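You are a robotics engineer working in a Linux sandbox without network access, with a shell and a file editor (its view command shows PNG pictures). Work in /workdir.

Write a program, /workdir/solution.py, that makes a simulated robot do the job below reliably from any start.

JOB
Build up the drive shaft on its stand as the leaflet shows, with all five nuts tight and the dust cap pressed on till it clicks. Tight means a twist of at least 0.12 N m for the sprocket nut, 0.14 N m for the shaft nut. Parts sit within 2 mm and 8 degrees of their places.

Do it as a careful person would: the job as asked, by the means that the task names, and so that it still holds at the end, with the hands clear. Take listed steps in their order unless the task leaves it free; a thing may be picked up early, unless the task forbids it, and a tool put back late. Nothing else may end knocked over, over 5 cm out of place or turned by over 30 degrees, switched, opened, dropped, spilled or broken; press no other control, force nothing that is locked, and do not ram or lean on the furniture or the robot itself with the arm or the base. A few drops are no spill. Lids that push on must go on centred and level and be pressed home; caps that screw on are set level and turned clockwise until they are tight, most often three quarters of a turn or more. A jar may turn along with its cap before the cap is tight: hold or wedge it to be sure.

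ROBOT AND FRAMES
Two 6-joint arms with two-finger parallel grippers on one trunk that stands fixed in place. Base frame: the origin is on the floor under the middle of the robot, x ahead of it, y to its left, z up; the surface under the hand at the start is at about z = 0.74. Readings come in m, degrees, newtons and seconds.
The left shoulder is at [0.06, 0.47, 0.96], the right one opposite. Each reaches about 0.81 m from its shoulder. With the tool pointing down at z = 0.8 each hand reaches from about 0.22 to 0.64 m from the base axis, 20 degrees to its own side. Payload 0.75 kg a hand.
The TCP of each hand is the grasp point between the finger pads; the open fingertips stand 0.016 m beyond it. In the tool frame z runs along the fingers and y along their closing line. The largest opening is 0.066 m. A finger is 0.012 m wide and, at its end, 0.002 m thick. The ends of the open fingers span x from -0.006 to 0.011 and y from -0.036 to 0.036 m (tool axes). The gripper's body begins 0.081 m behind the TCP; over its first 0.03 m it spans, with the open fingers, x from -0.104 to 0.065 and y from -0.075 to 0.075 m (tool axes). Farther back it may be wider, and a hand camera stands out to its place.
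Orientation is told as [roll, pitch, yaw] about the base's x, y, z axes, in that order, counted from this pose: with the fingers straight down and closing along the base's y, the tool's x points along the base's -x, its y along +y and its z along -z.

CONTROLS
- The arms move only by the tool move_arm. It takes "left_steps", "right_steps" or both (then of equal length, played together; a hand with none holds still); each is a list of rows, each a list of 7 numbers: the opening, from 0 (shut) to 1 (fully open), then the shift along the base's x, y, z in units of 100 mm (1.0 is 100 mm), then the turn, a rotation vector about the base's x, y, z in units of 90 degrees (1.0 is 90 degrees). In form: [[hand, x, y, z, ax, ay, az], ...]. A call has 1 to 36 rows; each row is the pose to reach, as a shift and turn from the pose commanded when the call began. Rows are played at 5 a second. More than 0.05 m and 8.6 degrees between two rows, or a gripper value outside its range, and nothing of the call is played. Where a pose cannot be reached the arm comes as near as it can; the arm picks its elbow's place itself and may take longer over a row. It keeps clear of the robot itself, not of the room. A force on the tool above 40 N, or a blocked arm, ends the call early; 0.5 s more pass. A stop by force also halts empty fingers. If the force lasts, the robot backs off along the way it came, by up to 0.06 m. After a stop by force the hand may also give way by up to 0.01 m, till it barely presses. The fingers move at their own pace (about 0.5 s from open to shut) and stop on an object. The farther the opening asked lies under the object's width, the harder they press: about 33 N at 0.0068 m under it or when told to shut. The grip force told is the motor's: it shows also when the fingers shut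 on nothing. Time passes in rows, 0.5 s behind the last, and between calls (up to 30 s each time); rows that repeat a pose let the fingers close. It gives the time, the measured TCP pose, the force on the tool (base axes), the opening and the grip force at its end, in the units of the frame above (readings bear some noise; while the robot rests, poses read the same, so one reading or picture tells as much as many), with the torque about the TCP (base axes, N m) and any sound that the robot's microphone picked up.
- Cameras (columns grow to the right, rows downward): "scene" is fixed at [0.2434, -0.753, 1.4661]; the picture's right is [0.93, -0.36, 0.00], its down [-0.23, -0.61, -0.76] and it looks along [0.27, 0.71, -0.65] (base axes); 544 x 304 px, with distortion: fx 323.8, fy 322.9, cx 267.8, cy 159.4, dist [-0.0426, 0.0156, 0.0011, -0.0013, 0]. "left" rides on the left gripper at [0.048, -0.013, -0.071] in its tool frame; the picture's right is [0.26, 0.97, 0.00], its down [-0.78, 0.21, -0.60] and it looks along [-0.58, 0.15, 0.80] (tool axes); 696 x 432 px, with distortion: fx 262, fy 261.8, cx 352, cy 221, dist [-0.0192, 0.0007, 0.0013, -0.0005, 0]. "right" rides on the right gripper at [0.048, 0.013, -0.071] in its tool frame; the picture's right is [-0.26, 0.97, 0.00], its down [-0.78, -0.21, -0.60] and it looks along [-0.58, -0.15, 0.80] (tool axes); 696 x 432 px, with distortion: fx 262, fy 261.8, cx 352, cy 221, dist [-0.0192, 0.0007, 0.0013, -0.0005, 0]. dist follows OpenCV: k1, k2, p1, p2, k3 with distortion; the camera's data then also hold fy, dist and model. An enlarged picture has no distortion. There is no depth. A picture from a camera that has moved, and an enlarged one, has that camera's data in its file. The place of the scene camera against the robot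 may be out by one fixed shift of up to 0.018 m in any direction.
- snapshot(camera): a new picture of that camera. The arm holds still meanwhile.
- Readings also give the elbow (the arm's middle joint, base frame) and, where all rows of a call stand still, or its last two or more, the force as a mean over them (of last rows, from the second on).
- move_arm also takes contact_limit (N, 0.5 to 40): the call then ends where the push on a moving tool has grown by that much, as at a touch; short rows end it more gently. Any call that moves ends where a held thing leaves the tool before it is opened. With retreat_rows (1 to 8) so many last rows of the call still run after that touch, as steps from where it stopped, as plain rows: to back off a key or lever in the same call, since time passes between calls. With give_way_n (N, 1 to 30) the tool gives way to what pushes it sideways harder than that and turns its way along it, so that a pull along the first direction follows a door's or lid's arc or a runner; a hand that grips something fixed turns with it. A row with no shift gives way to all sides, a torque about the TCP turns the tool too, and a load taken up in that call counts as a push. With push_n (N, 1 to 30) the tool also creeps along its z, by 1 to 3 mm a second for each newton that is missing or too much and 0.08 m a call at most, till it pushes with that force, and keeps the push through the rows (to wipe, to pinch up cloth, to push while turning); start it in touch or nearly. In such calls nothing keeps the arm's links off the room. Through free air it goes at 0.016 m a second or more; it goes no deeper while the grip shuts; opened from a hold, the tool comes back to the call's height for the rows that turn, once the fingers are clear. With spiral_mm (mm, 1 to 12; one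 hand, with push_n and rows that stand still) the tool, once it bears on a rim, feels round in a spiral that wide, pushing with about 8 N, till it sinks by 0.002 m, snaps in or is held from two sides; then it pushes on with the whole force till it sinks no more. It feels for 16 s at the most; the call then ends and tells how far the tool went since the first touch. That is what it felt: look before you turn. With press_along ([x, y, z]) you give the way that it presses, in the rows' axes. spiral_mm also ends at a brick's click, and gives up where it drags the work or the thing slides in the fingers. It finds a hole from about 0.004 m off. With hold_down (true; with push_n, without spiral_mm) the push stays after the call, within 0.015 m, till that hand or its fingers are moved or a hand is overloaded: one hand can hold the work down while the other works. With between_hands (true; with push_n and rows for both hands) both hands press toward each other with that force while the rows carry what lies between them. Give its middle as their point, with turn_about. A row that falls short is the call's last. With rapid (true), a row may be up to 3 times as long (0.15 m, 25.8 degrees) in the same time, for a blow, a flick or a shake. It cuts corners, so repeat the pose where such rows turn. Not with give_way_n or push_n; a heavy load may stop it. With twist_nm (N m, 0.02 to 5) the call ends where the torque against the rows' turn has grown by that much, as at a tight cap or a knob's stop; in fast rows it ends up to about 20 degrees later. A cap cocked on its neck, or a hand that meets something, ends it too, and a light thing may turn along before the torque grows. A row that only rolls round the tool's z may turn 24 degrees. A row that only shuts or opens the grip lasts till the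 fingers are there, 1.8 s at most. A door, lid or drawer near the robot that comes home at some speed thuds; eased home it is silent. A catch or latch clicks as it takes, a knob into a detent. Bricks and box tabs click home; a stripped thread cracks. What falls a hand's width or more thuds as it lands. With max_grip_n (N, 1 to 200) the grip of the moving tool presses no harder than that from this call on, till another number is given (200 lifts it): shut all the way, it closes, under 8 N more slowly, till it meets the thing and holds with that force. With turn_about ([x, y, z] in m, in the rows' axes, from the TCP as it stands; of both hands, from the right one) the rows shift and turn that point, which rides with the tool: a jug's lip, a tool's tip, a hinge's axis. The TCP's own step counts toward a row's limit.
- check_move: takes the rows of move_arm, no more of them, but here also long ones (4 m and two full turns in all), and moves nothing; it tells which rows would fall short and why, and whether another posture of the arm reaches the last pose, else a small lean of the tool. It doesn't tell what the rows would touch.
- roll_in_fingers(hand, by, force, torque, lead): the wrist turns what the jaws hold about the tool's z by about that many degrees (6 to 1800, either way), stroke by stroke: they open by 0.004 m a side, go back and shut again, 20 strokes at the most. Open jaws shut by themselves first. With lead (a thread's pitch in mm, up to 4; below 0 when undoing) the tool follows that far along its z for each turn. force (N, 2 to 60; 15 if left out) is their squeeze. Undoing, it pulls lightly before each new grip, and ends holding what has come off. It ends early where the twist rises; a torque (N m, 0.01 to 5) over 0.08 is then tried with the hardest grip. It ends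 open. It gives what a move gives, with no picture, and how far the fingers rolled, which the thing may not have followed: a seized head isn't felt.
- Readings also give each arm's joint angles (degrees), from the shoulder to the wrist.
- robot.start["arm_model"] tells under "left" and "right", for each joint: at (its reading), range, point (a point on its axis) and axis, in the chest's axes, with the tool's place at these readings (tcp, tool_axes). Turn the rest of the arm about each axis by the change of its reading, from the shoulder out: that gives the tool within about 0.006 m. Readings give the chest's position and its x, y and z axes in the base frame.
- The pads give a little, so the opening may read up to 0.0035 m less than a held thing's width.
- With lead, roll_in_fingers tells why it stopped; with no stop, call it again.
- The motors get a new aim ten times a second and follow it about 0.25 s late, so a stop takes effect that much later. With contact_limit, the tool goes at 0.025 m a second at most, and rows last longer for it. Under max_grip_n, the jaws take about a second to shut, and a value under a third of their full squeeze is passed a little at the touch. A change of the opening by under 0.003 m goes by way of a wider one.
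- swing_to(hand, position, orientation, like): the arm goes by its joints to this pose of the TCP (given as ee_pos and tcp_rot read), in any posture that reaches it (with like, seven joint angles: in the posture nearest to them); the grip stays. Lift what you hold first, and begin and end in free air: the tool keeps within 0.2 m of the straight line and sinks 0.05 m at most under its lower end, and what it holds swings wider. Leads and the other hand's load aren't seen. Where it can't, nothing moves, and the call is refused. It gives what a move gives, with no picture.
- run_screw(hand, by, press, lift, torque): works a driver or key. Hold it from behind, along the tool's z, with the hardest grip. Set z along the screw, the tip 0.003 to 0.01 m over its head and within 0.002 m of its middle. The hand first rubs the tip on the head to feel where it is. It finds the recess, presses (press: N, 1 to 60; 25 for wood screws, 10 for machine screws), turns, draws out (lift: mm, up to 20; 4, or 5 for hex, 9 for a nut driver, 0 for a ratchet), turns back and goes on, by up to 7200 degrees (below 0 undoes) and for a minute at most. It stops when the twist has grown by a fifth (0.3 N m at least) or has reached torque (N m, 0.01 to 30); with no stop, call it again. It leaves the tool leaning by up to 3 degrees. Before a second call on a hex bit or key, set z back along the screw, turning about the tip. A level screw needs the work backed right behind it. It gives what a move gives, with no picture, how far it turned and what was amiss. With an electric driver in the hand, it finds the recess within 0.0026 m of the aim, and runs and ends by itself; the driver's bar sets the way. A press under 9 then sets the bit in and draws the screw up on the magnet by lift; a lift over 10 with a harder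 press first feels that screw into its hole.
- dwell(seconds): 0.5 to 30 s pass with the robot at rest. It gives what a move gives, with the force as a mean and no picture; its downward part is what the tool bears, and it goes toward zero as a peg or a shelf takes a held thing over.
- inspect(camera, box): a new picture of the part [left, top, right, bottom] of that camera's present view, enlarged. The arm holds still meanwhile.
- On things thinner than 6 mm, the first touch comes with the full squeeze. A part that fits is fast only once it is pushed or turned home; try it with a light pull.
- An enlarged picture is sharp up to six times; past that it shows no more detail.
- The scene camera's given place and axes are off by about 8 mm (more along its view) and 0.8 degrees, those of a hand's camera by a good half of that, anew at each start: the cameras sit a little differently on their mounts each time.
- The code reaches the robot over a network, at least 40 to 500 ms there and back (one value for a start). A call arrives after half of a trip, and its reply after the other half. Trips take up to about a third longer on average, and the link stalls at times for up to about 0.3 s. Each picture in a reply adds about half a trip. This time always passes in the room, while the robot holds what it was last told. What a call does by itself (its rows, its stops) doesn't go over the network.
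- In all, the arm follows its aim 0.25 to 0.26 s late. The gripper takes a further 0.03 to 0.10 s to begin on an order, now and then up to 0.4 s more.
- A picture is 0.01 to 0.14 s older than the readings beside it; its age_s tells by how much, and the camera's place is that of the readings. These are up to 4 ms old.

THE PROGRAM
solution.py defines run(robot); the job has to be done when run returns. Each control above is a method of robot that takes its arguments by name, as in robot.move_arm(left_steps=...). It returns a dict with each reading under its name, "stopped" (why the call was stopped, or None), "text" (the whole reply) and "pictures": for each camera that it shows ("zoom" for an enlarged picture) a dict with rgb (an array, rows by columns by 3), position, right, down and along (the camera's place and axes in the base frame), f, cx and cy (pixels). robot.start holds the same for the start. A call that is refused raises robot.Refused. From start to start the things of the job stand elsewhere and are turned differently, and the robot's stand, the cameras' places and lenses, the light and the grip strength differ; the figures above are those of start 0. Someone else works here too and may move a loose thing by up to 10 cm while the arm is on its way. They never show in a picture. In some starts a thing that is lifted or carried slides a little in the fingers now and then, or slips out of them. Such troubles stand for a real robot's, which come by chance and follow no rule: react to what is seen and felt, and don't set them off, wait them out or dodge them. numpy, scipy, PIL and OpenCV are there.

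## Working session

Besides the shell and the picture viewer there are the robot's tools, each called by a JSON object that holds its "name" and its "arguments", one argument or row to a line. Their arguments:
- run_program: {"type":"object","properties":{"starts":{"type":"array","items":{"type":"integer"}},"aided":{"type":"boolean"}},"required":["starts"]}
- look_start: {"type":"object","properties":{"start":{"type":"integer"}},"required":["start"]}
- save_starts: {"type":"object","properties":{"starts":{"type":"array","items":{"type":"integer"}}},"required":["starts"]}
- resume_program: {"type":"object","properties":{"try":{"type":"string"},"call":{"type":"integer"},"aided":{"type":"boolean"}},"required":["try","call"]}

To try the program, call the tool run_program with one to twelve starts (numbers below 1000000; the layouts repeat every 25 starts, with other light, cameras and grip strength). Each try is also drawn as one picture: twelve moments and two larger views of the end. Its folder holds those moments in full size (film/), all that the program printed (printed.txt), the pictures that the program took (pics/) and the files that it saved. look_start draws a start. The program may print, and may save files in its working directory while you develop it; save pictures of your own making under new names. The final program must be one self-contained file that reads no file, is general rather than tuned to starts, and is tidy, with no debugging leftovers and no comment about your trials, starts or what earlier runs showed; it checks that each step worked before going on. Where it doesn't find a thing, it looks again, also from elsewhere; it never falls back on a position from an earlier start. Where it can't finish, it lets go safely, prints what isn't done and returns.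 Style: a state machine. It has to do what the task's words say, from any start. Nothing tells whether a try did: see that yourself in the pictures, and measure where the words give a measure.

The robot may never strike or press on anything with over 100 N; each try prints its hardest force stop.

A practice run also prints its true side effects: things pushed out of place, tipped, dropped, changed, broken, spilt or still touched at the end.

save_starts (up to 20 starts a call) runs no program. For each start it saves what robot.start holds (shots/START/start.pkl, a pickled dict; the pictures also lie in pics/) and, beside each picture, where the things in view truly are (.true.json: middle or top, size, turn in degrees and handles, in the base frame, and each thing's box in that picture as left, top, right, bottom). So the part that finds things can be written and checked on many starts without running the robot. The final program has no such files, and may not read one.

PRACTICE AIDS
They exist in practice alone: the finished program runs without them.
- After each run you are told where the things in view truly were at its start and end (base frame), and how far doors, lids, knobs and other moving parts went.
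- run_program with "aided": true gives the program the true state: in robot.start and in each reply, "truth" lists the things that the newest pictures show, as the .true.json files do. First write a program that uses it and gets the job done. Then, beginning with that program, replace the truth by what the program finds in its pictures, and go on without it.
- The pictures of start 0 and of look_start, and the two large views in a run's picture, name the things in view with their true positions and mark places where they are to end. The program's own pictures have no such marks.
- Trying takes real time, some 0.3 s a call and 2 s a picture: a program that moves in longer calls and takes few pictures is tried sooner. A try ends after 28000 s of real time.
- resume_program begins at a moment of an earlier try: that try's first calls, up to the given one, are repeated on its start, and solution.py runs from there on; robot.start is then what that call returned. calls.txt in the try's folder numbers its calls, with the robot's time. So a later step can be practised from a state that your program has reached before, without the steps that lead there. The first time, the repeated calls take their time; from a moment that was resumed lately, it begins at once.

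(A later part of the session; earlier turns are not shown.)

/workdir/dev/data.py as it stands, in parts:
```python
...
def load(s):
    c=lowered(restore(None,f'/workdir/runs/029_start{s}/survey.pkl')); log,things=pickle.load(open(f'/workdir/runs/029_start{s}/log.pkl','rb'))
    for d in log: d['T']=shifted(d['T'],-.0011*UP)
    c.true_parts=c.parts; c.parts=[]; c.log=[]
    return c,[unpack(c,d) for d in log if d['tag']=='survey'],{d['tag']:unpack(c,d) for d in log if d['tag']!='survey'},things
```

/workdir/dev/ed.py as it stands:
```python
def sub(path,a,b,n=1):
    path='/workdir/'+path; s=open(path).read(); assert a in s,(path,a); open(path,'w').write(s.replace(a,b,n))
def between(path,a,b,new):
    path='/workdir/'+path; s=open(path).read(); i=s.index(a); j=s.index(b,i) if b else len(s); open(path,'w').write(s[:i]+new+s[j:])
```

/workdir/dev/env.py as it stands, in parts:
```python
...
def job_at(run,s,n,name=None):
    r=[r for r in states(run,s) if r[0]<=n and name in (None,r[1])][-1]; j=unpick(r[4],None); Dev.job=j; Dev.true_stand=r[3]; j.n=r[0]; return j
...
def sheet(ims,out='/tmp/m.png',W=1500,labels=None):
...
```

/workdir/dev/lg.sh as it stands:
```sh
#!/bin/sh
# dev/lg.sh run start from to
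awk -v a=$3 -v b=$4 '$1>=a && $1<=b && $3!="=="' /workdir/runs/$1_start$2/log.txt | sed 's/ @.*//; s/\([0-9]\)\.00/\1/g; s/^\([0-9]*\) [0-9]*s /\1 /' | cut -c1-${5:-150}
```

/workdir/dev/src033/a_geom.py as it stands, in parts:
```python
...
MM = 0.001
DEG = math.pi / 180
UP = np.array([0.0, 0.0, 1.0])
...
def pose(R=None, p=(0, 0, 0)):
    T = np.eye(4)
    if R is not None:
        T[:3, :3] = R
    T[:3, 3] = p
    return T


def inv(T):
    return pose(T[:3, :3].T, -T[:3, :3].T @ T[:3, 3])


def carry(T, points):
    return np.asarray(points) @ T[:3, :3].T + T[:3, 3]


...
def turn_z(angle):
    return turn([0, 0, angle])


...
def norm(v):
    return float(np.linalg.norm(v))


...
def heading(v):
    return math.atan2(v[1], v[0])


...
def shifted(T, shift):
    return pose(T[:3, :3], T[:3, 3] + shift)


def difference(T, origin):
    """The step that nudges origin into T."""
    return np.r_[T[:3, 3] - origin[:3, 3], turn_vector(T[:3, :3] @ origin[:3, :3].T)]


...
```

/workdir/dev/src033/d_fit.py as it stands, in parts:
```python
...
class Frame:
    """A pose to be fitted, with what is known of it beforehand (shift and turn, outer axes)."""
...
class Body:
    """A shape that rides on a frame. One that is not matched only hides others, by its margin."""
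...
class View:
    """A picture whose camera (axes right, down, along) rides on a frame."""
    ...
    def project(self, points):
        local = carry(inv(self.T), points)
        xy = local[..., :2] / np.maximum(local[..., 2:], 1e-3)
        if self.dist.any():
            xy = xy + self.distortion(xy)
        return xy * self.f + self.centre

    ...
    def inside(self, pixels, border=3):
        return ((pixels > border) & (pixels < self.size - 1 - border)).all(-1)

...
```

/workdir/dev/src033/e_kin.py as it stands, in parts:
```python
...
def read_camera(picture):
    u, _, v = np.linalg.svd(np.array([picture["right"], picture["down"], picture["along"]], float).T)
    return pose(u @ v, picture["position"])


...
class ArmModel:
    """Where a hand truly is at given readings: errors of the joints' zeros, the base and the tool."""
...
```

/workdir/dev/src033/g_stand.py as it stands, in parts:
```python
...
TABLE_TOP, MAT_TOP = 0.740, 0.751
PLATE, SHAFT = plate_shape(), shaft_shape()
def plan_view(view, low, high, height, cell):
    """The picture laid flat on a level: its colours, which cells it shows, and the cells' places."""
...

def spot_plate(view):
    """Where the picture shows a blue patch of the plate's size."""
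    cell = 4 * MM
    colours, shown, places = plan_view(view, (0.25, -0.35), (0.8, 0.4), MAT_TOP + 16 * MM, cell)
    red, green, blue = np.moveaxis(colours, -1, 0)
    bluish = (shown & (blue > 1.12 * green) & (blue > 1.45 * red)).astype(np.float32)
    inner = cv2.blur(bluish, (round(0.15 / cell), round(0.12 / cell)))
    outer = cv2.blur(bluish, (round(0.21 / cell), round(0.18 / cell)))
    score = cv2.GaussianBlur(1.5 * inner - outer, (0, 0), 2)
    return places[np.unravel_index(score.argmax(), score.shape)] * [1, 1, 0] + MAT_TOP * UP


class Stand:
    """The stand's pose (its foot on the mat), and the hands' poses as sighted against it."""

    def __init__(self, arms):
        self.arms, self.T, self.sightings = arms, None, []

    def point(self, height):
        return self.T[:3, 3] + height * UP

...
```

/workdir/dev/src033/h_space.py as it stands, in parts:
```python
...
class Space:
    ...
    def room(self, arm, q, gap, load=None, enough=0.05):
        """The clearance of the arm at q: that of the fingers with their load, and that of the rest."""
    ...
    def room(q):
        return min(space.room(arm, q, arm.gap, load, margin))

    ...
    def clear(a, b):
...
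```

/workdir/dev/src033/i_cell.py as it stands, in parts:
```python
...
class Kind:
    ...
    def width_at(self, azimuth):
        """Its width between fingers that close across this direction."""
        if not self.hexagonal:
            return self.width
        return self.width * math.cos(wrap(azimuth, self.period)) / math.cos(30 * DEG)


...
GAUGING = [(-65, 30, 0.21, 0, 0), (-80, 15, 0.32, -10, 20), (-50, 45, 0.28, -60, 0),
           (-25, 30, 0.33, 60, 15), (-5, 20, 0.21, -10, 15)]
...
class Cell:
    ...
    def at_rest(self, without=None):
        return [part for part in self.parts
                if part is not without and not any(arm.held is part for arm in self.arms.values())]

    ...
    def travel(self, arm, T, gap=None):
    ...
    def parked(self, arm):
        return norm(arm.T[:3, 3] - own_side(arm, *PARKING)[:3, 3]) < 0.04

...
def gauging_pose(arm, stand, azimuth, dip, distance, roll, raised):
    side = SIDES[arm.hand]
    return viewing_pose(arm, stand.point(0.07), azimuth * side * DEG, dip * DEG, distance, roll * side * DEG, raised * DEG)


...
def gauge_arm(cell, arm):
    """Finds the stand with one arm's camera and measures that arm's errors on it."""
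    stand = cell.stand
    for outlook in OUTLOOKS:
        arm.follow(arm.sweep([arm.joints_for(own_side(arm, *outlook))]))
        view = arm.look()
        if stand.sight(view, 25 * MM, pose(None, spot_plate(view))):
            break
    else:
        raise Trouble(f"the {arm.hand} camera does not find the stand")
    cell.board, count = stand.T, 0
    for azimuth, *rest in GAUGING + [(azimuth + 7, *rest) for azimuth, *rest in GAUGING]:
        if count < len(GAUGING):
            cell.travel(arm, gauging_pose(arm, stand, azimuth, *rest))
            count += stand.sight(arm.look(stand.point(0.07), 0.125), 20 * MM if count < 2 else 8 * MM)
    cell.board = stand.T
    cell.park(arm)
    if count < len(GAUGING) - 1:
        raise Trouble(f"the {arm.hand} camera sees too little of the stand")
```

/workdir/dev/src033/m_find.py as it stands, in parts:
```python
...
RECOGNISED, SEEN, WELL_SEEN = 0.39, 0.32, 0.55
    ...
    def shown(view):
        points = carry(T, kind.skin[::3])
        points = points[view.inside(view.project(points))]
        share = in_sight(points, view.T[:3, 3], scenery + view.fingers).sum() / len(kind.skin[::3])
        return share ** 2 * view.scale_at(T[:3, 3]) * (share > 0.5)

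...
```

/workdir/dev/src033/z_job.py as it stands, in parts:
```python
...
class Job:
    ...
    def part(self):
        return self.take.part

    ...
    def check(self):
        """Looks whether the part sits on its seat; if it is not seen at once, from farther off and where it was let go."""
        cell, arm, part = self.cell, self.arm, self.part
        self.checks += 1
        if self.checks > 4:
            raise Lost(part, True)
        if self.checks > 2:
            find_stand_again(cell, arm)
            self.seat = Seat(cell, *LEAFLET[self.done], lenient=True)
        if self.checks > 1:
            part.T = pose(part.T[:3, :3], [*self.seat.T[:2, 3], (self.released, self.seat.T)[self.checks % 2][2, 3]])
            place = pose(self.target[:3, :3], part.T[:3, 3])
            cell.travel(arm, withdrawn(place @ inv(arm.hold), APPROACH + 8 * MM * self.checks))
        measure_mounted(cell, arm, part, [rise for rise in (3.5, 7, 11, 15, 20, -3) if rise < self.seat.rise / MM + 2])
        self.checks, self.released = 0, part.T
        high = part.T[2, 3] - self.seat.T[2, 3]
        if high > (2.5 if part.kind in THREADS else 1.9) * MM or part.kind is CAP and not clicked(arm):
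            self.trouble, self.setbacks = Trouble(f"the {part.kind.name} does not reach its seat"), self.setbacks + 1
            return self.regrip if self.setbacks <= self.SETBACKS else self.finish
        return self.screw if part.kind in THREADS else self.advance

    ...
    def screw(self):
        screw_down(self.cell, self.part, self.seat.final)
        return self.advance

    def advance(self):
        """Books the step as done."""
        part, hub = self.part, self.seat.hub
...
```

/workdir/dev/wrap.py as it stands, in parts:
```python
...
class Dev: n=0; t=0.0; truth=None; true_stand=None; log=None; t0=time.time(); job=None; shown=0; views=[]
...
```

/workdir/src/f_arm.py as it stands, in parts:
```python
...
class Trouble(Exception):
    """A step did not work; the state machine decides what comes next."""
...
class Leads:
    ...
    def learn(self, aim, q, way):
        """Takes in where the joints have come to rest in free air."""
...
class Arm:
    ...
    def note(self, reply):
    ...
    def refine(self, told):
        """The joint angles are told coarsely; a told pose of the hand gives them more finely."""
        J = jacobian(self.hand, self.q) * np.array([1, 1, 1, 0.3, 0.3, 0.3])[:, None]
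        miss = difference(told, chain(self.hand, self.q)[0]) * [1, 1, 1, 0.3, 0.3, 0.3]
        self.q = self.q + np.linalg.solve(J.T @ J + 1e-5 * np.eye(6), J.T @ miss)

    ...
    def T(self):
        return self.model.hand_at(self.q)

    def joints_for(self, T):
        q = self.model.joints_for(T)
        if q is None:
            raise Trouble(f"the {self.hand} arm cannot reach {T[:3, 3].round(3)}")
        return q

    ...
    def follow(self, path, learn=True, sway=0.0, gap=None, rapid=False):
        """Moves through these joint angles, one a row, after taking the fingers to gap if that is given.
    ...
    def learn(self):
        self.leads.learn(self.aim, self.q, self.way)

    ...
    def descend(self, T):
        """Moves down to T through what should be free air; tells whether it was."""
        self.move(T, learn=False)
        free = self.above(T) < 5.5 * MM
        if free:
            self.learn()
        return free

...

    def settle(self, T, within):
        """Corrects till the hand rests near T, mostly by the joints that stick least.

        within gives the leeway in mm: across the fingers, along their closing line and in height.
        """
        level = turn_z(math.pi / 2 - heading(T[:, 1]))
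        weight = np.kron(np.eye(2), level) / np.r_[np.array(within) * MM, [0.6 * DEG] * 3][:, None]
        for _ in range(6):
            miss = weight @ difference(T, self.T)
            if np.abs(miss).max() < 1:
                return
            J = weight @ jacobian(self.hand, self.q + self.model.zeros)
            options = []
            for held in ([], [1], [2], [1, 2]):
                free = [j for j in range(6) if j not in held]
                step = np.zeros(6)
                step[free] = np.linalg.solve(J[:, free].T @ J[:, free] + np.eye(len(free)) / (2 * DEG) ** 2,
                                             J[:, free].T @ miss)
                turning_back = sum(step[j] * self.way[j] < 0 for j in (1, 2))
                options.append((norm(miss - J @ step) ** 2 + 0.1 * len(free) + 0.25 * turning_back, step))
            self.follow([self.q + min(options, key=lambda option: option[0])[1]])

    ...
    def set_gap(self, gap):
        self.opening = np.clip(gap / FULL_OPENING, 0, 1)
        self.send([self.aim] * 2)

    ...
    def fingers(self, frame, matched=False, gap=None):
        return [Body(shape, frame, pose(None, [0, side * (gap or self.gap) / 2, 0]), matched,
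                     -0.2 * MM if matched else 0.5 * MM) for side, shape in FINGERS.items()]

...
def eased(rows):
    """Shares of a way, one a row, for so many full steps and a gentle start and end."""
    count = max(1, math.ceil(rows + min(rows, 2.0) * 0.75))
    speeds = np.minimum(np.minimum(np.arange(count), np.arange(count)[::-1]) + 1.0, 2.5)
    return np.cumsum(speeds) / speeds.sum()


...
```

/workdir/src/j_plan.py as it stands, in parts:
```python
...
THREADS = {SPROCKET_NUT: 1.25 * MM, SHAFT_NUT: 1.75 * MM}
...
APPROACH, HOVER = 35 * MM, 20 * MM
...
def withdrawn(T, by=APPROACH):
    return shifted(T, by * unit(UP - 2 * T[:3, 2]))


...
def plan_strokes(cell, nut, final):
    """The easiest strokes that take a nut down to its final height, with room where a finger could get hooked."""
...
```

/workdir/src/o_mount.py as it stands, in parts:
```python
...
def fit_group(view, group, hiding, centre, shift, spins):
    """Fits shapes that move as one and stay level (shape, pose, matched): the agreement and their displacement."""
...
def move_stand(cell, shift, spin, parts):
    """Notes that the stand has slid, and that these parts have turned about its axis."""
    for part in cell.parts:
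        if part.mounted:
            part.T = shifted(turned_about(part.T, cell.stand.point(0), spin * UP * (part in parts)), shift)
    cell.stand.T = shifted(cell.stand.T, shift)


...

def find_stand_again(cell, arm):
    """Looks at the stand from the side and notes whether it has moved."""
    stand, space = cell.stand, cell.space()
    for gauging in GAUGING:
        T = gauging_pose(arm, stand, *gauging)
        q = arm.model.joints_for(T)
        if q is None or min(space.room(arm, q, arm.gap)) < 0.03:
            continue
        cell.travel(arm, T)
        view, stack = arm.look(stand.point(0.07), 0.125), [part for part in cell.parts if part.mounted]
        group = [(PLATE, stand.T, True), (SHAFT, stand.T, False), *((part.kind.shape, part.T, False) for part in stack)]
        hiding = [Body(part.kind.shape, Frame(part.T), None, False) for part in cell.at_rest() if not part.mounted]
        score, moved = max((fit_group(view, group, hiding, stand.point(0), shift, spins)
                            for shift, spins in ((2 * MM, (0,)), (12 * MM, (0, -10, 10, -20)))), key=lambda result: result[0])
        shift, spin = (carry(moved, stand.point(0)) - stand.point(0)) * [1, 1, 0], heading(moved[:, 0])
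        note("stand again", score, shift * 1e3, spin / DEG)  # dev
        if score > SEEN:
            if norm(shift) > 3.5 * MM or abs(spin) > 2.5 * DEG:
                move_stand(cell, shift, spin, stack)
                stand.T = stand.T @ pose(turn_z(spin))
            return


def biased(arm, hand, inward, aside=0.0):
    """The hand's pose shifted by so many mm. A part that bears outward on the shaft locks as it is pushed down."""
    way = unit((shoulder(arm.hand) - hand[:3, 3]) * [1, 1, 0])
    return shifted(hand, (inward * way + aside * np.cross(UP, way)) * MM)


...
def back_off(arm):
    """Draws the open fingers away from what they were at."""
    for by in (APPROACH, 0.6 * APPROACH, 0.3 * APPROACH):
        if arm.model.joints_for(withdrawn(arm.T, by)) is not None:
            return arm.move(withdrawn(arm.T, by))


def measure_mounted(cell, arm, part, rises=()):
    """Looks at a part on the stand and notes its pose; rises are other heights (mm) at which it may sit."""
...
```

```bash
cd /workdir; cat > src/p_screw.py <<'E'


# ----------------------------------------------------------------------------
# Running a nut down. It is tight when, twice in a row, it resists the jaws
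# ----------------------------------------------------------------------------

WRENCH_SQUEEZE, WEDGED, DOWN = 24.0, 1.0 * MM, 1.5 * MM
RISING, TIGHT, STIFF = 0.08, 0.18, 0.25


class Wrench:
    """A hand that turns one nut stroke by stroke."""

    def __init__(self, cell, nut, final):
        self.cell, self.nut, self.final, self.pitch = cell, nut, final, THREADS[nut.kind]
        self.strokes = plan_strokes(cell, nut, final)[1]
        if self.strokes is None:
            raise Trouble(f"no arm can turn the {nut.kind.name}")
        self.arm, self.span = self.strokes.arm, self.strokes.span
        self.wide = nut.kind.width + 12 * MM
        self.shut = nut.kind.width - 6.8 * MM * WRENCH_SQUEEZE / self.arm.strength
        self.at, self.frictions, self.twists = self.span / 2, [], [0.0]
        note("wrench", self.arm.hand, self.strokes.lean / DEG, self.span / DEG, (self.strokes.lowest - final) * 1e3, self.strokes.ahead * 1e3, self.shut * 1e3)  # dev

    def hand(self, turned):
        return self.strokes.hand(turned, self.nut.T[2, 3])

    def turns_left(self):
        return (self.nut.T[2, 3] - self.final) / self.pitch

    def come_near(self):
        self.cell.travel(self.arm, withdrawn(self.hand(self.at), 0.6 * APPROACH), self.wide)
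        self.look()
        if not self.arm.descend(self.hand(self.at)):
            raise Trouble(f"the jaws do not get down beside the {self.nut.kind.name}")

    def look(self):
        self.arm.set_gap(self.wide)
        measure_mounted(self.cell, self.arm, self.nut, (-2, 2, -4, 4))
        self.strokes.axis = self.nut.centre

    def square(self):
        """How far into a stroke the jaws are square to the nut's flats."""
        return (self.strokes.azimuth - heading(self.nut.T[:, 0]) - 30 * DEG + 4 * DEG) % (60 * DEG) - 4 * DEG

    def swing_back(self, to):
        """Opens the jaws, takes them back along the stroke and sees to it that they stand true there."""
        arm, turns = self.arm, self.at + (to - self.at) * eased(abs(to - self.at) / (20 * DEG))
        arm.follow([arm.joints_for(self.hand(turned)) for turned in turns], False, gap=self.wide, rapid=True)
        self.at = to
        note("back", to / DEG, difference(arm.T, self.hand(to)) * U)  # dev
        if norm((arm.T - self.hand(to))[:3, 3]) > 10 * MM:
            raise Trouble(f"a finger has caught beside the {self.nut.kind.name}")
        arm.learn()
        arm.settle(self.hand(to), (1.8, 2.5, 1.5), 1.2 * DEG)

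    def swing_on(self, to, rapid=False):
        """Turns the nut; in a rapid stroke the jaws close first."""
        path = []
        for turned in self.at + (to - self.at) * eased((to - self.at) / ((24 if rapid else 12) * DEG)):
            sunk = min(self.pitch * (turned - self.at) / (2 * math.pi), max(self.nut.T[2, 3] - self.final, 0))
            self.nut.T = shifted(self.nut.T, -sunk * UP) @ pose(turn_z(self.at - turned))
            self.at = turned
            path.append(self.arm.joints_for(self.hand(turned)))
        self.arm.follow(path, False, gap=self.shut if rapid else None, rapid=rapid)

    def on_nut(self):
        return self.nut.kind.width - 2.2 * MM < self.arm.gap < self.nut.kind.width_at(0.0) + WEDGED

    def spin_down(self, turns):
        """Quick strokes, for no more than so many turns and while the jaws meet the nut squarely."""
        arm, left, start = self.arm, 2 * math.pi * turns, self.square()
        while left >= self.span - start:
            self.swing_back(start)
            self.swing_on(self.span, rapid=True)
            note("spin", left / DEG, arm.gap * 1e3, arm.squeeze, arm.torque[2], difference(arm.T, self.hand(self.at))[:3] * 1e3)  # dev
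            if not self.on_nut() or arm.gap > self.nut.kind.width + WEDGED:
                return
            self.frictions.append((self.at, arm.torque[2]))
            left, start = left - (self.span - start), 0.0

    def twist(self):
        """The torque on the nut: what is read beyond the joints' friction, which earlier strokes have shown."""
        turned, torques = np.array(self.frictions).T
        here = torques[np.abs(turned - self.at) < 8 * DEG]
        return self.arm.torque[2] - max(np.median(torques), here.min() if len(here) else 0.0)

    def tighten(self):
        """Short steps for about a turn, while the jaws meet the nut squarely; tells whether it resisted them."""
        arm, turned, start, widest = self.arm, 0.0, self.square(), math.inf
        while turned < 2 * math.pi:
            self.swing_back(start)
            arm.set_gap(self.shut)
            note("grip", start / DEG, arm.gap * 1e3, arm.squeeze, arm.torque[2], difference(arm.T, self.hand(self.at))[:3] * 1e3)  # dev
            if not self.on_nut() or arm.gap > widest:
                break
            least, widest, readings = arm.gap, min(widest, arm.gap + 0.7 * MM), []
            self.frictions.append((-math.pi, max(-arm.torque[2], 0.05)))
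            while self.at < self.span - DEG:
                step = (6 if self.nut.resisted or self.twists[-1] > RISING else 15) * DEG
                self.swing_on(self.at + step if self.at + 1.3 * step < self.span else self.span)
                self.twists.append(self.twist())
                note("step", self.at / DEG, arm.gap * 1e3, arm.squeeze, arm.torque[2], self.twists[-1], difference(arm.T, self.hand(self.at))[:3] * 1e3)  # dev
                if self.twists[-1] > STIFF or arm.gap > least + WEDGED or not self.on_nut():
                    return True
                if turned + self.at - start > 35 * DEG:
                    self.nut.resisted.clear()
                least = min(least, arm.gap)
                readings.append((self.at, arm.torque[2]))
            self.frictions += readings
            turned, start = turned + self.span - start, 0.0
        return False


def screw_down(cell, nut, final):
    """Runs a started nut down and makes it tight."""
    wrench = Wrench(cell, nut, final)
    wrench.come_near()
    counted = wrench.turns_left()
    for _ in range(16):
        if nut.T[2, 3] > final + DOWN:
            nut.resisted.clear()
        if len(nut.resisted) >= (2 if max(nut.resisted, default=0) > TIGHT else 4):
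            return back_off(wrench.arm)
        seen = wrench.turns_left()
        left = seen if seen > counted + 1 else min(seen, counted)
        if left > 1.05 and not nut.resisted:
            wrench.spin_down(min(left - 0.6, 3.05))
        else:
            try:
                nut.resisted += [max(wrench.twists[-4:]) for resisted in [wrench.tighten()] if resisted]
            except Stopped:
                nut.resisted.append(max(wrench.twists[-4:]))
                raise
        counted = wrench.turns_left() - seen + left
        wrench.look()
        note("round", np.array(nut.resisted) * 100, seen, counted, wrench.turns_left())  # dev
    raise Trouble(f"the {nut.kind.name} does not get tight")
E
python3 - <<'E'
exec(open('/workdir/dev/ed.py').read())
sub('src/p_screw.py','''                nut.resisted += [max(wrench.twists[-4:]) for resisted in [wrench.tighten()] if resisted]
''','''                if wrench.tighten():
                    nut.resisted.append(max(wrench.twists[-4:]))
''')
sub('src/f_arm.py','def settle(self, T, within):','def settle(self, T, within, askew=0.6 * DEG):')
sub('src/f_arm.py','[0.6 * DEG] * 3]','[askew] * 3]')
E
sed -n 55,60p src/i_cell.py; grep -n "def test\|^def \|^class " dev/mock.py | head -40
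```

```text
class Part:
    def __init__(self, kind, T):
        self.kind, self.T, self.mounted = kind, T, False
        self.shunned, self.vetted = [], False

9:class Fake:
44:def sight(self,view,doubt,guess=None):
47:def find_parts(c,views,spots,fallen=False):
51:def fit(views,bodies,reaches,ties=()): real_fit(views,bodies,reaches[:0])
52:def agreement(views,body,bodies,tolerance=0): return .7,100
54:def fit_shape(kind,T,*a): _fs(kind,T,*a); return T,.7
55:def fit_group(view,group,*a): return .7,np.eye(4)
```

```bash
cd /workdir; python3 - <<'E'
exec(open('/workdir/dev/ed.py').read())
sub('src/i_cell.py','self.shunned, self.vetted = [], False','self.shunned, self.vetted, self.resisted = [], False, []')
between('src/g_stand.py','def spot_plate(view):','class Stand:','''def spot_plate(view, spins=(0,)):
    """The pose, with one of these turns, in which the plate best covers a blue patch on the green mat."""
    cell = 4 * MM
    colours, shown, places = plan_view(view, (0.25, -0.35), (0.8, 0.4), MAT_TOP + 16 * MM, cell)
    red, green, blue = np.moveaxis(colours, -1, 0)
    marks = (shown & (blue > 1.12 * green) & (blue > 1.45 * red)) - 0.5 * (shown & (green > 1.1 * np.maximum(red, blue)))
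    offsets, best = np.dstack(np.mgrid[-35:36, -35:36]) * cell, (-math.inf, None)
    for spin in np.array(spins) * DEG:
        beyond = (np.abs(offsets @ turn_z(spin)[:2, :2]) - [0.06, 0.075]).max(2)
        inner, outer = beyond < 0, beyond < 0.03
        score = cv2.GaussianBlur(cv2.filter2D(marks, -1, 1.5 * inner / inner.sum() - outer / outer.sum()), (0, 0), 1.5)
        if score.max() > best[0]:
            best = score.max(), pose(turn_z(spin), [*places[np.unravel_index(score.argmax(), score.shape)][:2], MAT_TOP])
    return best[1]


''')
sub('src/i_cell.py','pose(None, spot_plate(view))','spot_plate(view)')
between('src/o_mount.py','def find_stand_again','def biased','''def refit_stand(cell, view):
    """How the stand has moved by this view, and how well the view bears that out."""
    stand, best = cell.stand, (0.0, np.eye(4))
    group = [(PLATE, stand.T, True), (SHAFT, stand.T, False)] \\
        + [(part.kind.shape, part.T, False) for part in cell.parts if part.mounted]
    hiding = [Body(part.kind.shape, Frame(part.T), None, False) for part in cell.at_rest() if not part.mounted]
    spotted = spot_plate(view, range(-60, 61, 6)) @ inv(stand.T)
    for start, shift, spins in ((np.eye(4), 2 * MM, (0,)), (np.eye(4), 12 * MM, (0, -10, 10)), (spotted, 8 * MM, (0, -8, 8))):
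        score, further = fit_group(view, [(shape, start @ T, matched) for shape, T, matched in group], hiding,
                                   carry(start, stand.point(0)), shift, spins)
        best = max(best, (score, further @ start), key=lambda result: result[0])
    return best


def find_stand_again(cell, arm):
    """Looks at the stand from the side and notes whether it has moved."""
    stand, space = cell.stand, cell.space()
    for gauging in GAUGING:
        T = gauging_pose(arm, stand, *gauging)
        q = arm.model.joints_for(T)
        if q is None or min(space.room(arm, q, arm.gap)) < 0.03:
            continue
        cell.travel(arm, T)
        score, moved = refit_stand(cell, arm.look(stand.point(0.07), 0.125))
        shift, spin = (carry(moved, stand.point(0)) - stand.point(0)) * [1, 1, 0], heading(moved[:, 0])
        note("stand again", score, shift * 1e3, spin / DEG)  # dev
        if score > SEEN:
            if norm(shift) > 3.5 * MM or abs(spin) > 2.5 * DEG:
                move_stand(cell, shift, spin, [part for part in cell.parts if part.mounted])
                stand.T = stand.T @ pose(turn_z(spin))
            return


''')
E
sed -n 91,101p src/c_parts.py; ls shots | wc -l; ls shots | head -3; ls shots/25; ls runs/033_start75/pics | sed -n '/^4[5-9]/p' | grep png | head -20; cat runs/033_start75/pics/$(ls runs/033_start75/pics | grep json | sed -n 60p); grep -n "def read_camera" -A6 src/*.py; grep -n "class View" -A22 src/*.py
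```

```text
    shape.mouth(Outline(12), 0)
    return shape


def plate_shape():
    shape = Shape(3.0)
    shape.block(rectangle(119.8, 149.6), 3.6, 14.9)
    shape.block(Outline(21.7), 14.9, 22.5)
    shape.block(Outline(11.6), 22.5, 26.7)
    return shape

12
0
1
10
451_zoom.png
455_zoom.png
457_zoom.png
459_zoom.png
461_zoom.png
463_zoom.png
465_zoom.png
468_zoom.png
470_zoom.png
472_zoom.png
474_zoom.png
476_zoom.png
478_zoom.png
480_zoom.png
482_zoom.png
484_zoom.png
487_zoom.png
489_zoom.png
491_zoom.png
494_zoom.png
{"position": [0.4572, 0.0945, 0.9914], "right": [0.8151, 0.5352, -0.222], "down": [0.3152, -0.0882, 0.945], "along": [0.4861, -0.8402, -0.2406], "f": 583.0, "cx": 309.3, "cy": 505.4, "age_s": 0.094}src/e_kin.py:70:def read_camera(picture):
src/e_kin.py-71-    u, _, v = np.linalg.svd(np.array([picture["right"], picture["down"], picture["along"]], float).T)
src/e_kin.py-72-    return pose(u @ v, picture["position"])
src/e_kin.py-73-
src/e_kin.py-74-
src/e_kin.py-75-def nominal_mount(hand):
src/e_kin.py-76-    """The pose of the hand's camera in the hand's frame, as the robot tells it."""
src/d_fit.py:35:class View:
src/d_fit.py-36-    """A picture whose camera (axes right, down, along) rides on a frame."""
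src/d_fit.py-37-
src/d_fit.py-38-    def __init__(self, picture, frame, offset=None):
src/d_fit.py-39-        self.rgb = np.ascontiguousarray(picture["rgb"])
src/d_fit.py-40-        self.frame = frame
src/d_fit.py-41-        self.offset = np.eye(4) if offset is None else offset
src/d_fit.py-42-        self.f = np.array([picture["f"], picture.get("fy", picture["f"])], float)
src/d_fit.py-43-        self.centre = np.array([picture["cx"], picture["cy"]], float)
src/d_fit.py-44-        self.dist = np.array(picture.get("dist", np.zeros(5)), float)
src/d_fit.py-45-        self.size = np.array(self.rgb.shape[1::-1])
src/d_fit.py-46-        self.tensors, self.fingers = {}, []
src/d_fit.py-47-
src/d_fit.py-48-    @property
src/d_fit.py-49-    def T(self):
src/d_fit.py-50-        return self.frame.T @ self.offset
src/d_fit.py-51-
src/d_fit.py-52-    def distortion(self, xy):
src/d_fit.py-53-        k1, k2, p1, p2, k3 = self.dist
src/d_fit.py-54-        x, y = xy[..., 0], xy[..., 1]
src/d_fit.py-55-        r2 = np.minimum(x * x + y * y, 4)
src/d_fit.py-56-        bend = r2 * (k1 + r2 * (k2 + r2 * k3))
src/d_fit.py-57-        return np.stack([x * bend + 2 * p1 * x * y + p2 * (r2 + 2 * x * x),ls: cannot access 'shots/25': No such file or directory
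```

```bash
cd /workdir; cat > dev/t21.py <<'E'
exec(open('/workdir/dev/env.py').read())
def pic_at(run,s,n):
    base=f'/workdir/runs/{run}_start{s}'; calls=[l.split()[-1] for l in open(base+'/calls.txt')]
    pics=[p for p in sorted(glob.glob(base+'/pics/*.png'),key=lambda p:int(os.path.basename(p).split('_')[0])) if not os.path.basename(p).startswith('000')]
    p=pics[sum(c in('inspect','snapshot') for c in calls[:n])-1]; d=json.load(open(p[:-4]+'.json')); d['rgb']=np.array(Image.open(p).convert('RGB')); return d
def view_from(arm,pic,q0):
    arm.q=q0.copy(); told=read_camera(pic)@inv(arm.told_mount)
    q=ArmModel(arm.hand).joints_for(told); arm.q=q if q is not None else q0; arm.refine(told)
    v=View(pic,Frame(arm.T),arm.mount); v.arm,v.q,v.fingers=arm,arm.q,arm.fingers(v.frame); return v
if __name__=='__main__':
    j=job_at('033',75,323,'screw'); cell=j.cell; print(cell.stand.T[:3,3]*1e3, Dev.true_stand*1e3)
    for n in (411,413,415,417,419):
        v=view_from(j.arm,pic_at('033',75,n),j.arm.q); t=time.time()
        sp=spot_plate(v,range(-60,61,6)); sc,mv=refit_stand(cell,v)
        print(n,(sp[:3,3]-cell.stand.point(0))*1e3,round(heading(sp[:,0])/DEG),'%.2f'%sc,(carry(mv,cell.stand.point(0))-cell.stand.point(0))*1e3,'%.1f'%(heading(mv[:,0])/DEG),'%.1fs'%(time.time()-t))
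    for s in range(75,87):
        calls=[l.split()[-1] for l in open(f'/workdir/runs/033_start{s}/calls.txt')]; j=job_at('033',s,200); out=[]
        for n in [k+1 for k,c in enumerate(calls) if c=='snapshot'][:2]:
            pic=pic_at('033',s,n); hand='left' if pic['right'] and not out else 'right'; arm=j.cell.arms[hand]; arm.model=ArmModel(hand)
            v=view_from(arm,pic,arm.q); out.append((spot_plate(v)[:2,3]-j.cell.board[:2,3])*1e3)
        print(s,*out)
E
OMP_NUM_THREADS=1 python3 dev/t21.py
```

```text
[507.6  15.3 751. ] [500.  11. 751.]
411 [-25.6 -37.3   0. ] 30 0.40 [-25.3 -33.9  -0.1] 27.7 0.7s
413 [-21.6 -41.3   0. ] 30 0.37 [-26.1 -32.    0. ] 28.0 0.5s
415 [-29.6 -41.3   0. ] 30 0.53 [-25.5 -33.    0. ] 27.5 0.3s
417 [-37.6 -37.3   0. ] 24 0.44 [-25.1 -33.2   0.1] 27.8 0.3s
419 [-33.6 -33.3   0. ] 24 0.37 [-25.5 -32.2  -0.6] 27.1 0.3s
75 [-21.6   6.7] [-37.6 -17.3]
76 [ 6.7 -9.5] [ 22.7 -45.5]
77 [-2.7  3. ] [-14.7  -9. ]
78 [-18.6 -10.7] [-6.6 17.3]
79 [-46.4  -6.8] [ 5.6 13.2]
80 [-9.  -8.2] [ -1.  -12.2]
81 [-39.3  14. ] [ 4.7 22. ]
82 [13.7 -6.2] [-22.3  13.8]
83 [-2.6 23.5] [-18.6  15.5]
84 [-20.6  -3.1] [-20.6 -11.1]
85 [-22.6  17.7] [1.4 1.7]
86 [-9.6  5.7] [-29.6 -30.3]
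```

```bash
cd /workdir; python3 - <<'E'
exec(open('/workdir/dev/ed.py').read())
sub('src/z_job.py','''        if self.checks > 1:
            part.T''','''        if self.checks > 1 or cell.parked(arm):
            part.T''')
sub('src/z_job.py','''[*self.seat.T[:2, 3], (self.released, self.seat.T)[self.checks % 2][2, 3]])''','''[*self.seat.T[:2, 3], (self.seat.T if self.checks == 3 else self.released)[2, 3]])''')
sub('src/z_job.py','''        measure_mounted(cell, arm, part, [rise for rise in (3.5, 7, 11, 15, 20, -3) if rise < self.seat.rise / MM + 2])
''','''        heights = np.arange(self.seat.final, self.seat.T[2, 3] + min(self.seat.rise + 2 * MM, 21 * MM), 3.4 * MM)
        measure_mounted(cell, arm, part, (heights - part.T[2, 3]) / MM)
''')
sub('src/z_job.py','''        screw_down(self.cell, self.part, self.seat.final)
''','''        try:
            screw_down(self.cell, self.part, self.seat.final)
        finally:
            self.released = self.part.T
''')
E
grep -n "class Seat" -A62 src/j_plan.py
cat > /tmp/t.py <<'E'
exec(open('/workdir/dev/t21.py').read().split("if __name__")[0])
src=open('/workdir/dev/src033/g_stand.py').read(); exec(src[src.index('def spot_plate'):src.index('class Stand')].replace('spot_plate','old'))
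for s in range(75,87):
    calls=[l.split()[-1] for l in open(f'/workdir/runs/033_start{s}/calls.txt')]; j=job_at('033',s,200); out=[]
    for n in [k+1 for k,c in enumerate(calls) if c=='snapshot'][:2]:
        pic=pic_at('033',s,n); hand='left' if not out else 'right'; arm=j.cell.arms[hand]; arm.model=ArmModel(hand)
        v=view_from(arm,pic,arm.q); out.append((spot_plate(v)[:2,3]-old(v)[:2])*1e3)
    print(s,*out,end='; ')
E
OMP_NUM_THREADS=1 python3 /tmp/t.py
```

```text
127:class Seat:
128-    """Where a step of the leaflet puts its part, and the best ways to get it there.
129-
130-    T is the part's pose when it is let go, final the height at which it ends. The part goes over a
131-    tip that is rise higher than T, and is closely guided from mouth above T on.
132-    """
133-
134-    def __init__(self, cell, kind, height, stud=None, lenient=False):
135-        self.kind, self.final, self.lenient = kind, MAT_TOP + height * MM, lenient
136-        self.T = shifted(cell.stand.T, (height * MM + TURNS * THREADS.get(kind, 0)) * UP)
137-        self.hub = hub_under(cell, kind)
138-        if self.hub:
139-            self.T = self.T @ pose(turn_z(wrap(heading(self.hub.T[:, 0]) - heading(self.T[:, 0]), math.pi)))
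140-        if stud is not None:
141-            self.T = self.T @ pose(None, STUD_CIRCLE * along(stud * DEG))
142-        self.rise = MAT_TOP + (SHAFT_TIP if stud is None else STUD_TOP) - self.T[2, 3]
143-        self.mouth = MAT_TOP + MOUTHS.get(kind, SHOULDER) * MM - self.T[2, 3]
144-        self.twist = FIRST_TURN * (kind in THREADS)
145-        self.drops = np.array([0] if kind in THREADS or kind is CAP else [0, 1.5, 3, 4.5, 8, 13, 20, 28]) * MM
146-        self.keyed = bool(kind.period) and not kind.hexagonal
147-        self.space, self.known = cell.space(), {}
148-
149-    def best(self, arm, grip):
150-        """The cost of mounting with this grip, the part's pose, and how far above it the part is let go."""
151-        azimuth = heading(grip[:, 1]) - math.pi / 2
152-        period = self.kind.period if self.keyed else 10 * DEG
153-        offset = wrap(azimuth, period) if self.keyed else 0.0
154-        key = (arm.hand, round(offset / DEG), *(grip[2] * [100, 100, 100, 2000]).round())
155-        if key not in self.known:
156-            facings = offset + np.arange(-math.pi, math.pi - 0.01, period)
157-            self.known[key] = min(((*self.judge(arm, self.T @ pose(turn_z(facing - azimuth)) @ grip), facing)
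158-                                   for facing in facings), key=lambda option: option[0])
159-        cost, drop, facing = self.known[key]
160-        return cost, self.T @ pose(turn_z(facing - azimuth)), drop
161-
162-    def judge(self, arm, hand):
163-        """The cost of mounting with the hand ending at this pose, and how far above it the part is let go."""
164-        ends = [turned_about(hand, self.T[:3, 3], -angle * UP) for angle in np.unique(np.linspace(0, self.twist, 4))]
165-        way = [shifted(hand, share * (self.rise + HOVER) * UP) for share in (1, 0.67, 0.33)]
166-        gaps = (self.kind.width + 8 * MM, self.kind.width)
167-        for lenient in (False, True)[:1 + self.lenient]:
168-            cost = strain_along(arm, way + ends + [withdrawn(ends[-1], 0.6 * APPROACH)], lenient) + 4 * (hand[2, 0] > 0)
169-            for drop in self.drops[self.drops < 0.4 * self.rise] if cost < math.inf else ():
170-                near = max(crowding(self.space, arm, shifted(T, drop * UP), gaps, lenient) for T in ends)
171-                if near < math.inf:
172-                    return cost + near + drop / (10 * MM) + 3 * lenient, drop
173-        return math.inf, 0.0
174-
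175-
176-def direct_plan(cell, part, seat):
177-    """The best way to take a part from where it is straight to its seat: (cost, take)."""
178-    space = cell.space()
179-    options = [(cost + seat.best(take.arm, take.grip)[0], take) for cost, take in takes(cell, part, range(-50, 51, 5))]
180-    return cheapest(options, lambda take: take.crowding(space), 400)
181-
182-
183-def usable_takes(cell, part, space, count=6, lenient=False):
184-    """Ways to take a part at all: the best few of each arm that differ in their lean, as (cost, take)."""
185-    upright = part.T[2, 2] > 0.4 or part.kind.reversible and not part.lying
186-    leans = np.arange(-80, 81, 2.5 if lenient else 5) if upright else range(-180, 180, 5)
187-    skews = (0, -14, 14, -28, 28) if part.lying else (0, -7, 7, -14, 14) if lenient else (0,)
188-    options, chosen = takes(cell, part, leans, skews, lenient), []
189-    for arm in cell.arms.values():
75 [ 0. -4.] [-4. -4.]; 76 [-4. -4.] [0. 0.]; 77 [ 0. -4.] [-4. -4.]; 78 [-4. -8.] [-4.  0.]; 79 [-4. -4.] [ 0. -4.]; 80 [ 0. -4.] [ 0. -4.]; 81 [0. 0.] [ 0. -4.]; 82 [-4.  0.] [-4.  0.]; 83 [0. 0.] [0. 0.]; 84 [0. 0.] [0. 0.]; 85 [0. 0.] [0. 0.]; 86 [ 0. -4.] [ 0. -4.]; 
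```

```bash
cd /workdir; dev/lg.sh 033 77 232 400 150 | grep -v "stack" | head -60; cat runs/033_start77/printed.txt
```

```text
233 seen 0.66 [2.1 -0.4 0.0 0.0 0.0 0.0] err[1.4 0.4 0.0] tilt 0/0
234 over [-0.7 -0.7 -2.4 0.1 0.5 0.1]
235 down [0.1 0.8 0.0 0.2 0.2 -0.1] [-3.4 -0.3 3.0]
235 settled [0.1 0.8 0.0 0.2 0.2 -0.1]
236 closed 38.10 24.70 [2.3 1.0 -0.1 0.2 -0.2 0.3]
238 hold 0.69 [-1.0 0.1 0.6 -0.1 -0.1 0.0] 38.10 err[1.2 0.3 0.1] tilt 1/1
238 carry 0.02
240 hold 0.66 [0.1 -0.0 -0.0 -0.0 0.1 0.0] 38.10 err[1.1 -0.0 -0.4] tilt 1/1
242 free [-1.3 -0.5 -2.3 -0.4 0.5 -0.2]
244 TROUBLE Caught the ball bearing has struck the shaft
245 lift 18.64 [-0.5 0.2 -4.6]
245 carry 0.02
247 hold 0.66 [-0.1 0.0 0.1 0.0 -0.0 -0.0] 38.10 err[-0.5 -0.2 0.1] tilt 0/0
249 free [-0.1 -0.2 4.1 -0.2 -0.2 0.0]
251 free [1.0 1.3 2.6 -0.1 -0.1 0.2]
254 lower 0 3.20 8.20 5.19 44 [-0.8 -0.3] [-0.3 -0.1 3.5]
255 lower 0 -2 6.50 4.65 39.35 [-0.1 -0.1] [2.6 -2.7 1.7]
256 lower 0 -6.65 6.50 3.52 35.83 [0.1 -0.2] [2.4 -0.7 2.5]
257 lower 0 -10.17 20 21.02 14.81 [-0.0 -0.0] [1.6 -2.4 1.7]
258 lower 0 -31.19 17.31 15.27 -0.46 [1.0 -0.2] [0.6 -0.8 6.1]
261 mounted 0.67 [0.5 -0.2 -0.5 -0.0 -0.1 0.0] 107.52 err[0.5 -0.2 -0.5] tilt 0/0
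261 plan short spacer 0.74 right 35 [268.4 -98.5 746.0] None
264 seen 0.76 [-1.0 -0.7 0.0 0.0 0.0 0.0] err[-1.3 -1.2 0.0] tilt 0/0
265 over [-0.6 -2.0 0.3 -0.3 0.0 -0.1]
267 down [-0.5 -0.1 0.3 0.1 0.2 0.1] [-4.2 -4.7 2.8]
267 settled [-0.5 -0.1 0.3 0.1 0.2 0.1]
268 closed 23.50 25.20 [-0.3 0.1 0.2 0.1 0.1 0.1]
270 hold 0.77 [-0.1 -0.1 0.2 -0.1 0.3 0.1] 23.50 err[-0.9 -0.5 -0.3] tilt 1/0
270 carry 0
271 STOPPED stopped in row 17 (right hand): the held thing left the tool; the commanded pose is now the measured one
271 TROUBLE Stopped the right arm was stopped: stopped in row 17 (right hand): the held thing left the tool; the commanded pose is now the measured on
391 END real 1192 cpu 65
Stopped, as no short spacer is to be found. Not done: short spacer, blue sprocket hub, chain sprocket, sprocket nut, sprocket nut, sprocket nut, sprocket nut, shaft washer, shaft nut, dust cap.
```

```bash
cd /workdir; grep -n "==" runs/033_start77/log.txt | tail -14; cat > /tmp/t.py <<'E'
exec(open('/workdir/dev/t21.py').read().split("if __name__")[0])
j=job_at('033',77,400); cell=j.cell; print(j.n,cell.stand.T[:3,3]*1e3,Dev.true_stand*1e3,[ (p.kind.name,p.centre*1e3) for p in cell.doubted])
P=np.array([.359,-.087,.764])-Dev.true_stand+cell.stand.point(0)
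calls=[l.split()[-1] for l in open('/workdir/runs/033_start77/calls.txt')]
ims=[];labs=[]
for n in [k+1 for k,c in enumerate(calls) if c=='inspect' and k>271]:
    pic=pic_at('033',77,n); T=read_camera(pic); v=View(pic,Frame(T)); px=v.project(P)
    if v.inside(px[None],-10)[0] and len(ims)<24:
        x,y=px.astype(int); im=cv2.copyMakeBorder(v.rgb,120,120,120,120,cv2.BORDER_CONSTANT)[y+20:y+220,x+20:x+220][::-1,::-1]; ims.append(im.copy()); labs.append(n)
sheet(ims,labels=labs,W=1600)
E
OMP_NUM_THREADS=1 python3 /tmp/t.py
```

```text
266:270 491s == carry 7 real 955 cpu 51 rss 295
270:271 495s == recover 7 real 965 cpu 51 rss 295
271:271 495s == plan 7 real 965 cpu 51 rss 295
272:271 495s == search 7 real 965 cpu 51 rss 295
273:278 508s == plan 7 real 981 cpu 52 rss 295
274:278 508s == search 7 real 981 cpu 52 rss 295
275:305 547s == plan 7 real 1031 cpu 55 rss 295
276:305 547s == search 7 real 1031 cpu 55 rss 295
277:334 590s == plan 7 real 1085 cpu 58 rss 295
278:334 590s == search 7 real 1085 cpu 58 rss 295
279:361 630s == plan 7 real 1138 cpu 62 rss 295
280:361 630s == search 7 real 1138 cpu 62 rss 295
281:390 668s == plan 7 real 1187 cpu 65 rss 295
282:390 668s == finish 7 real 1187 cpu 65 rss 295
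390 [500.7  11.  751. ] [500.  11. 751.] [('brake disc', array([548. , 379.9, 757.4])), ('short spacer', array([374.7, -52.4, 851. ]))]
```

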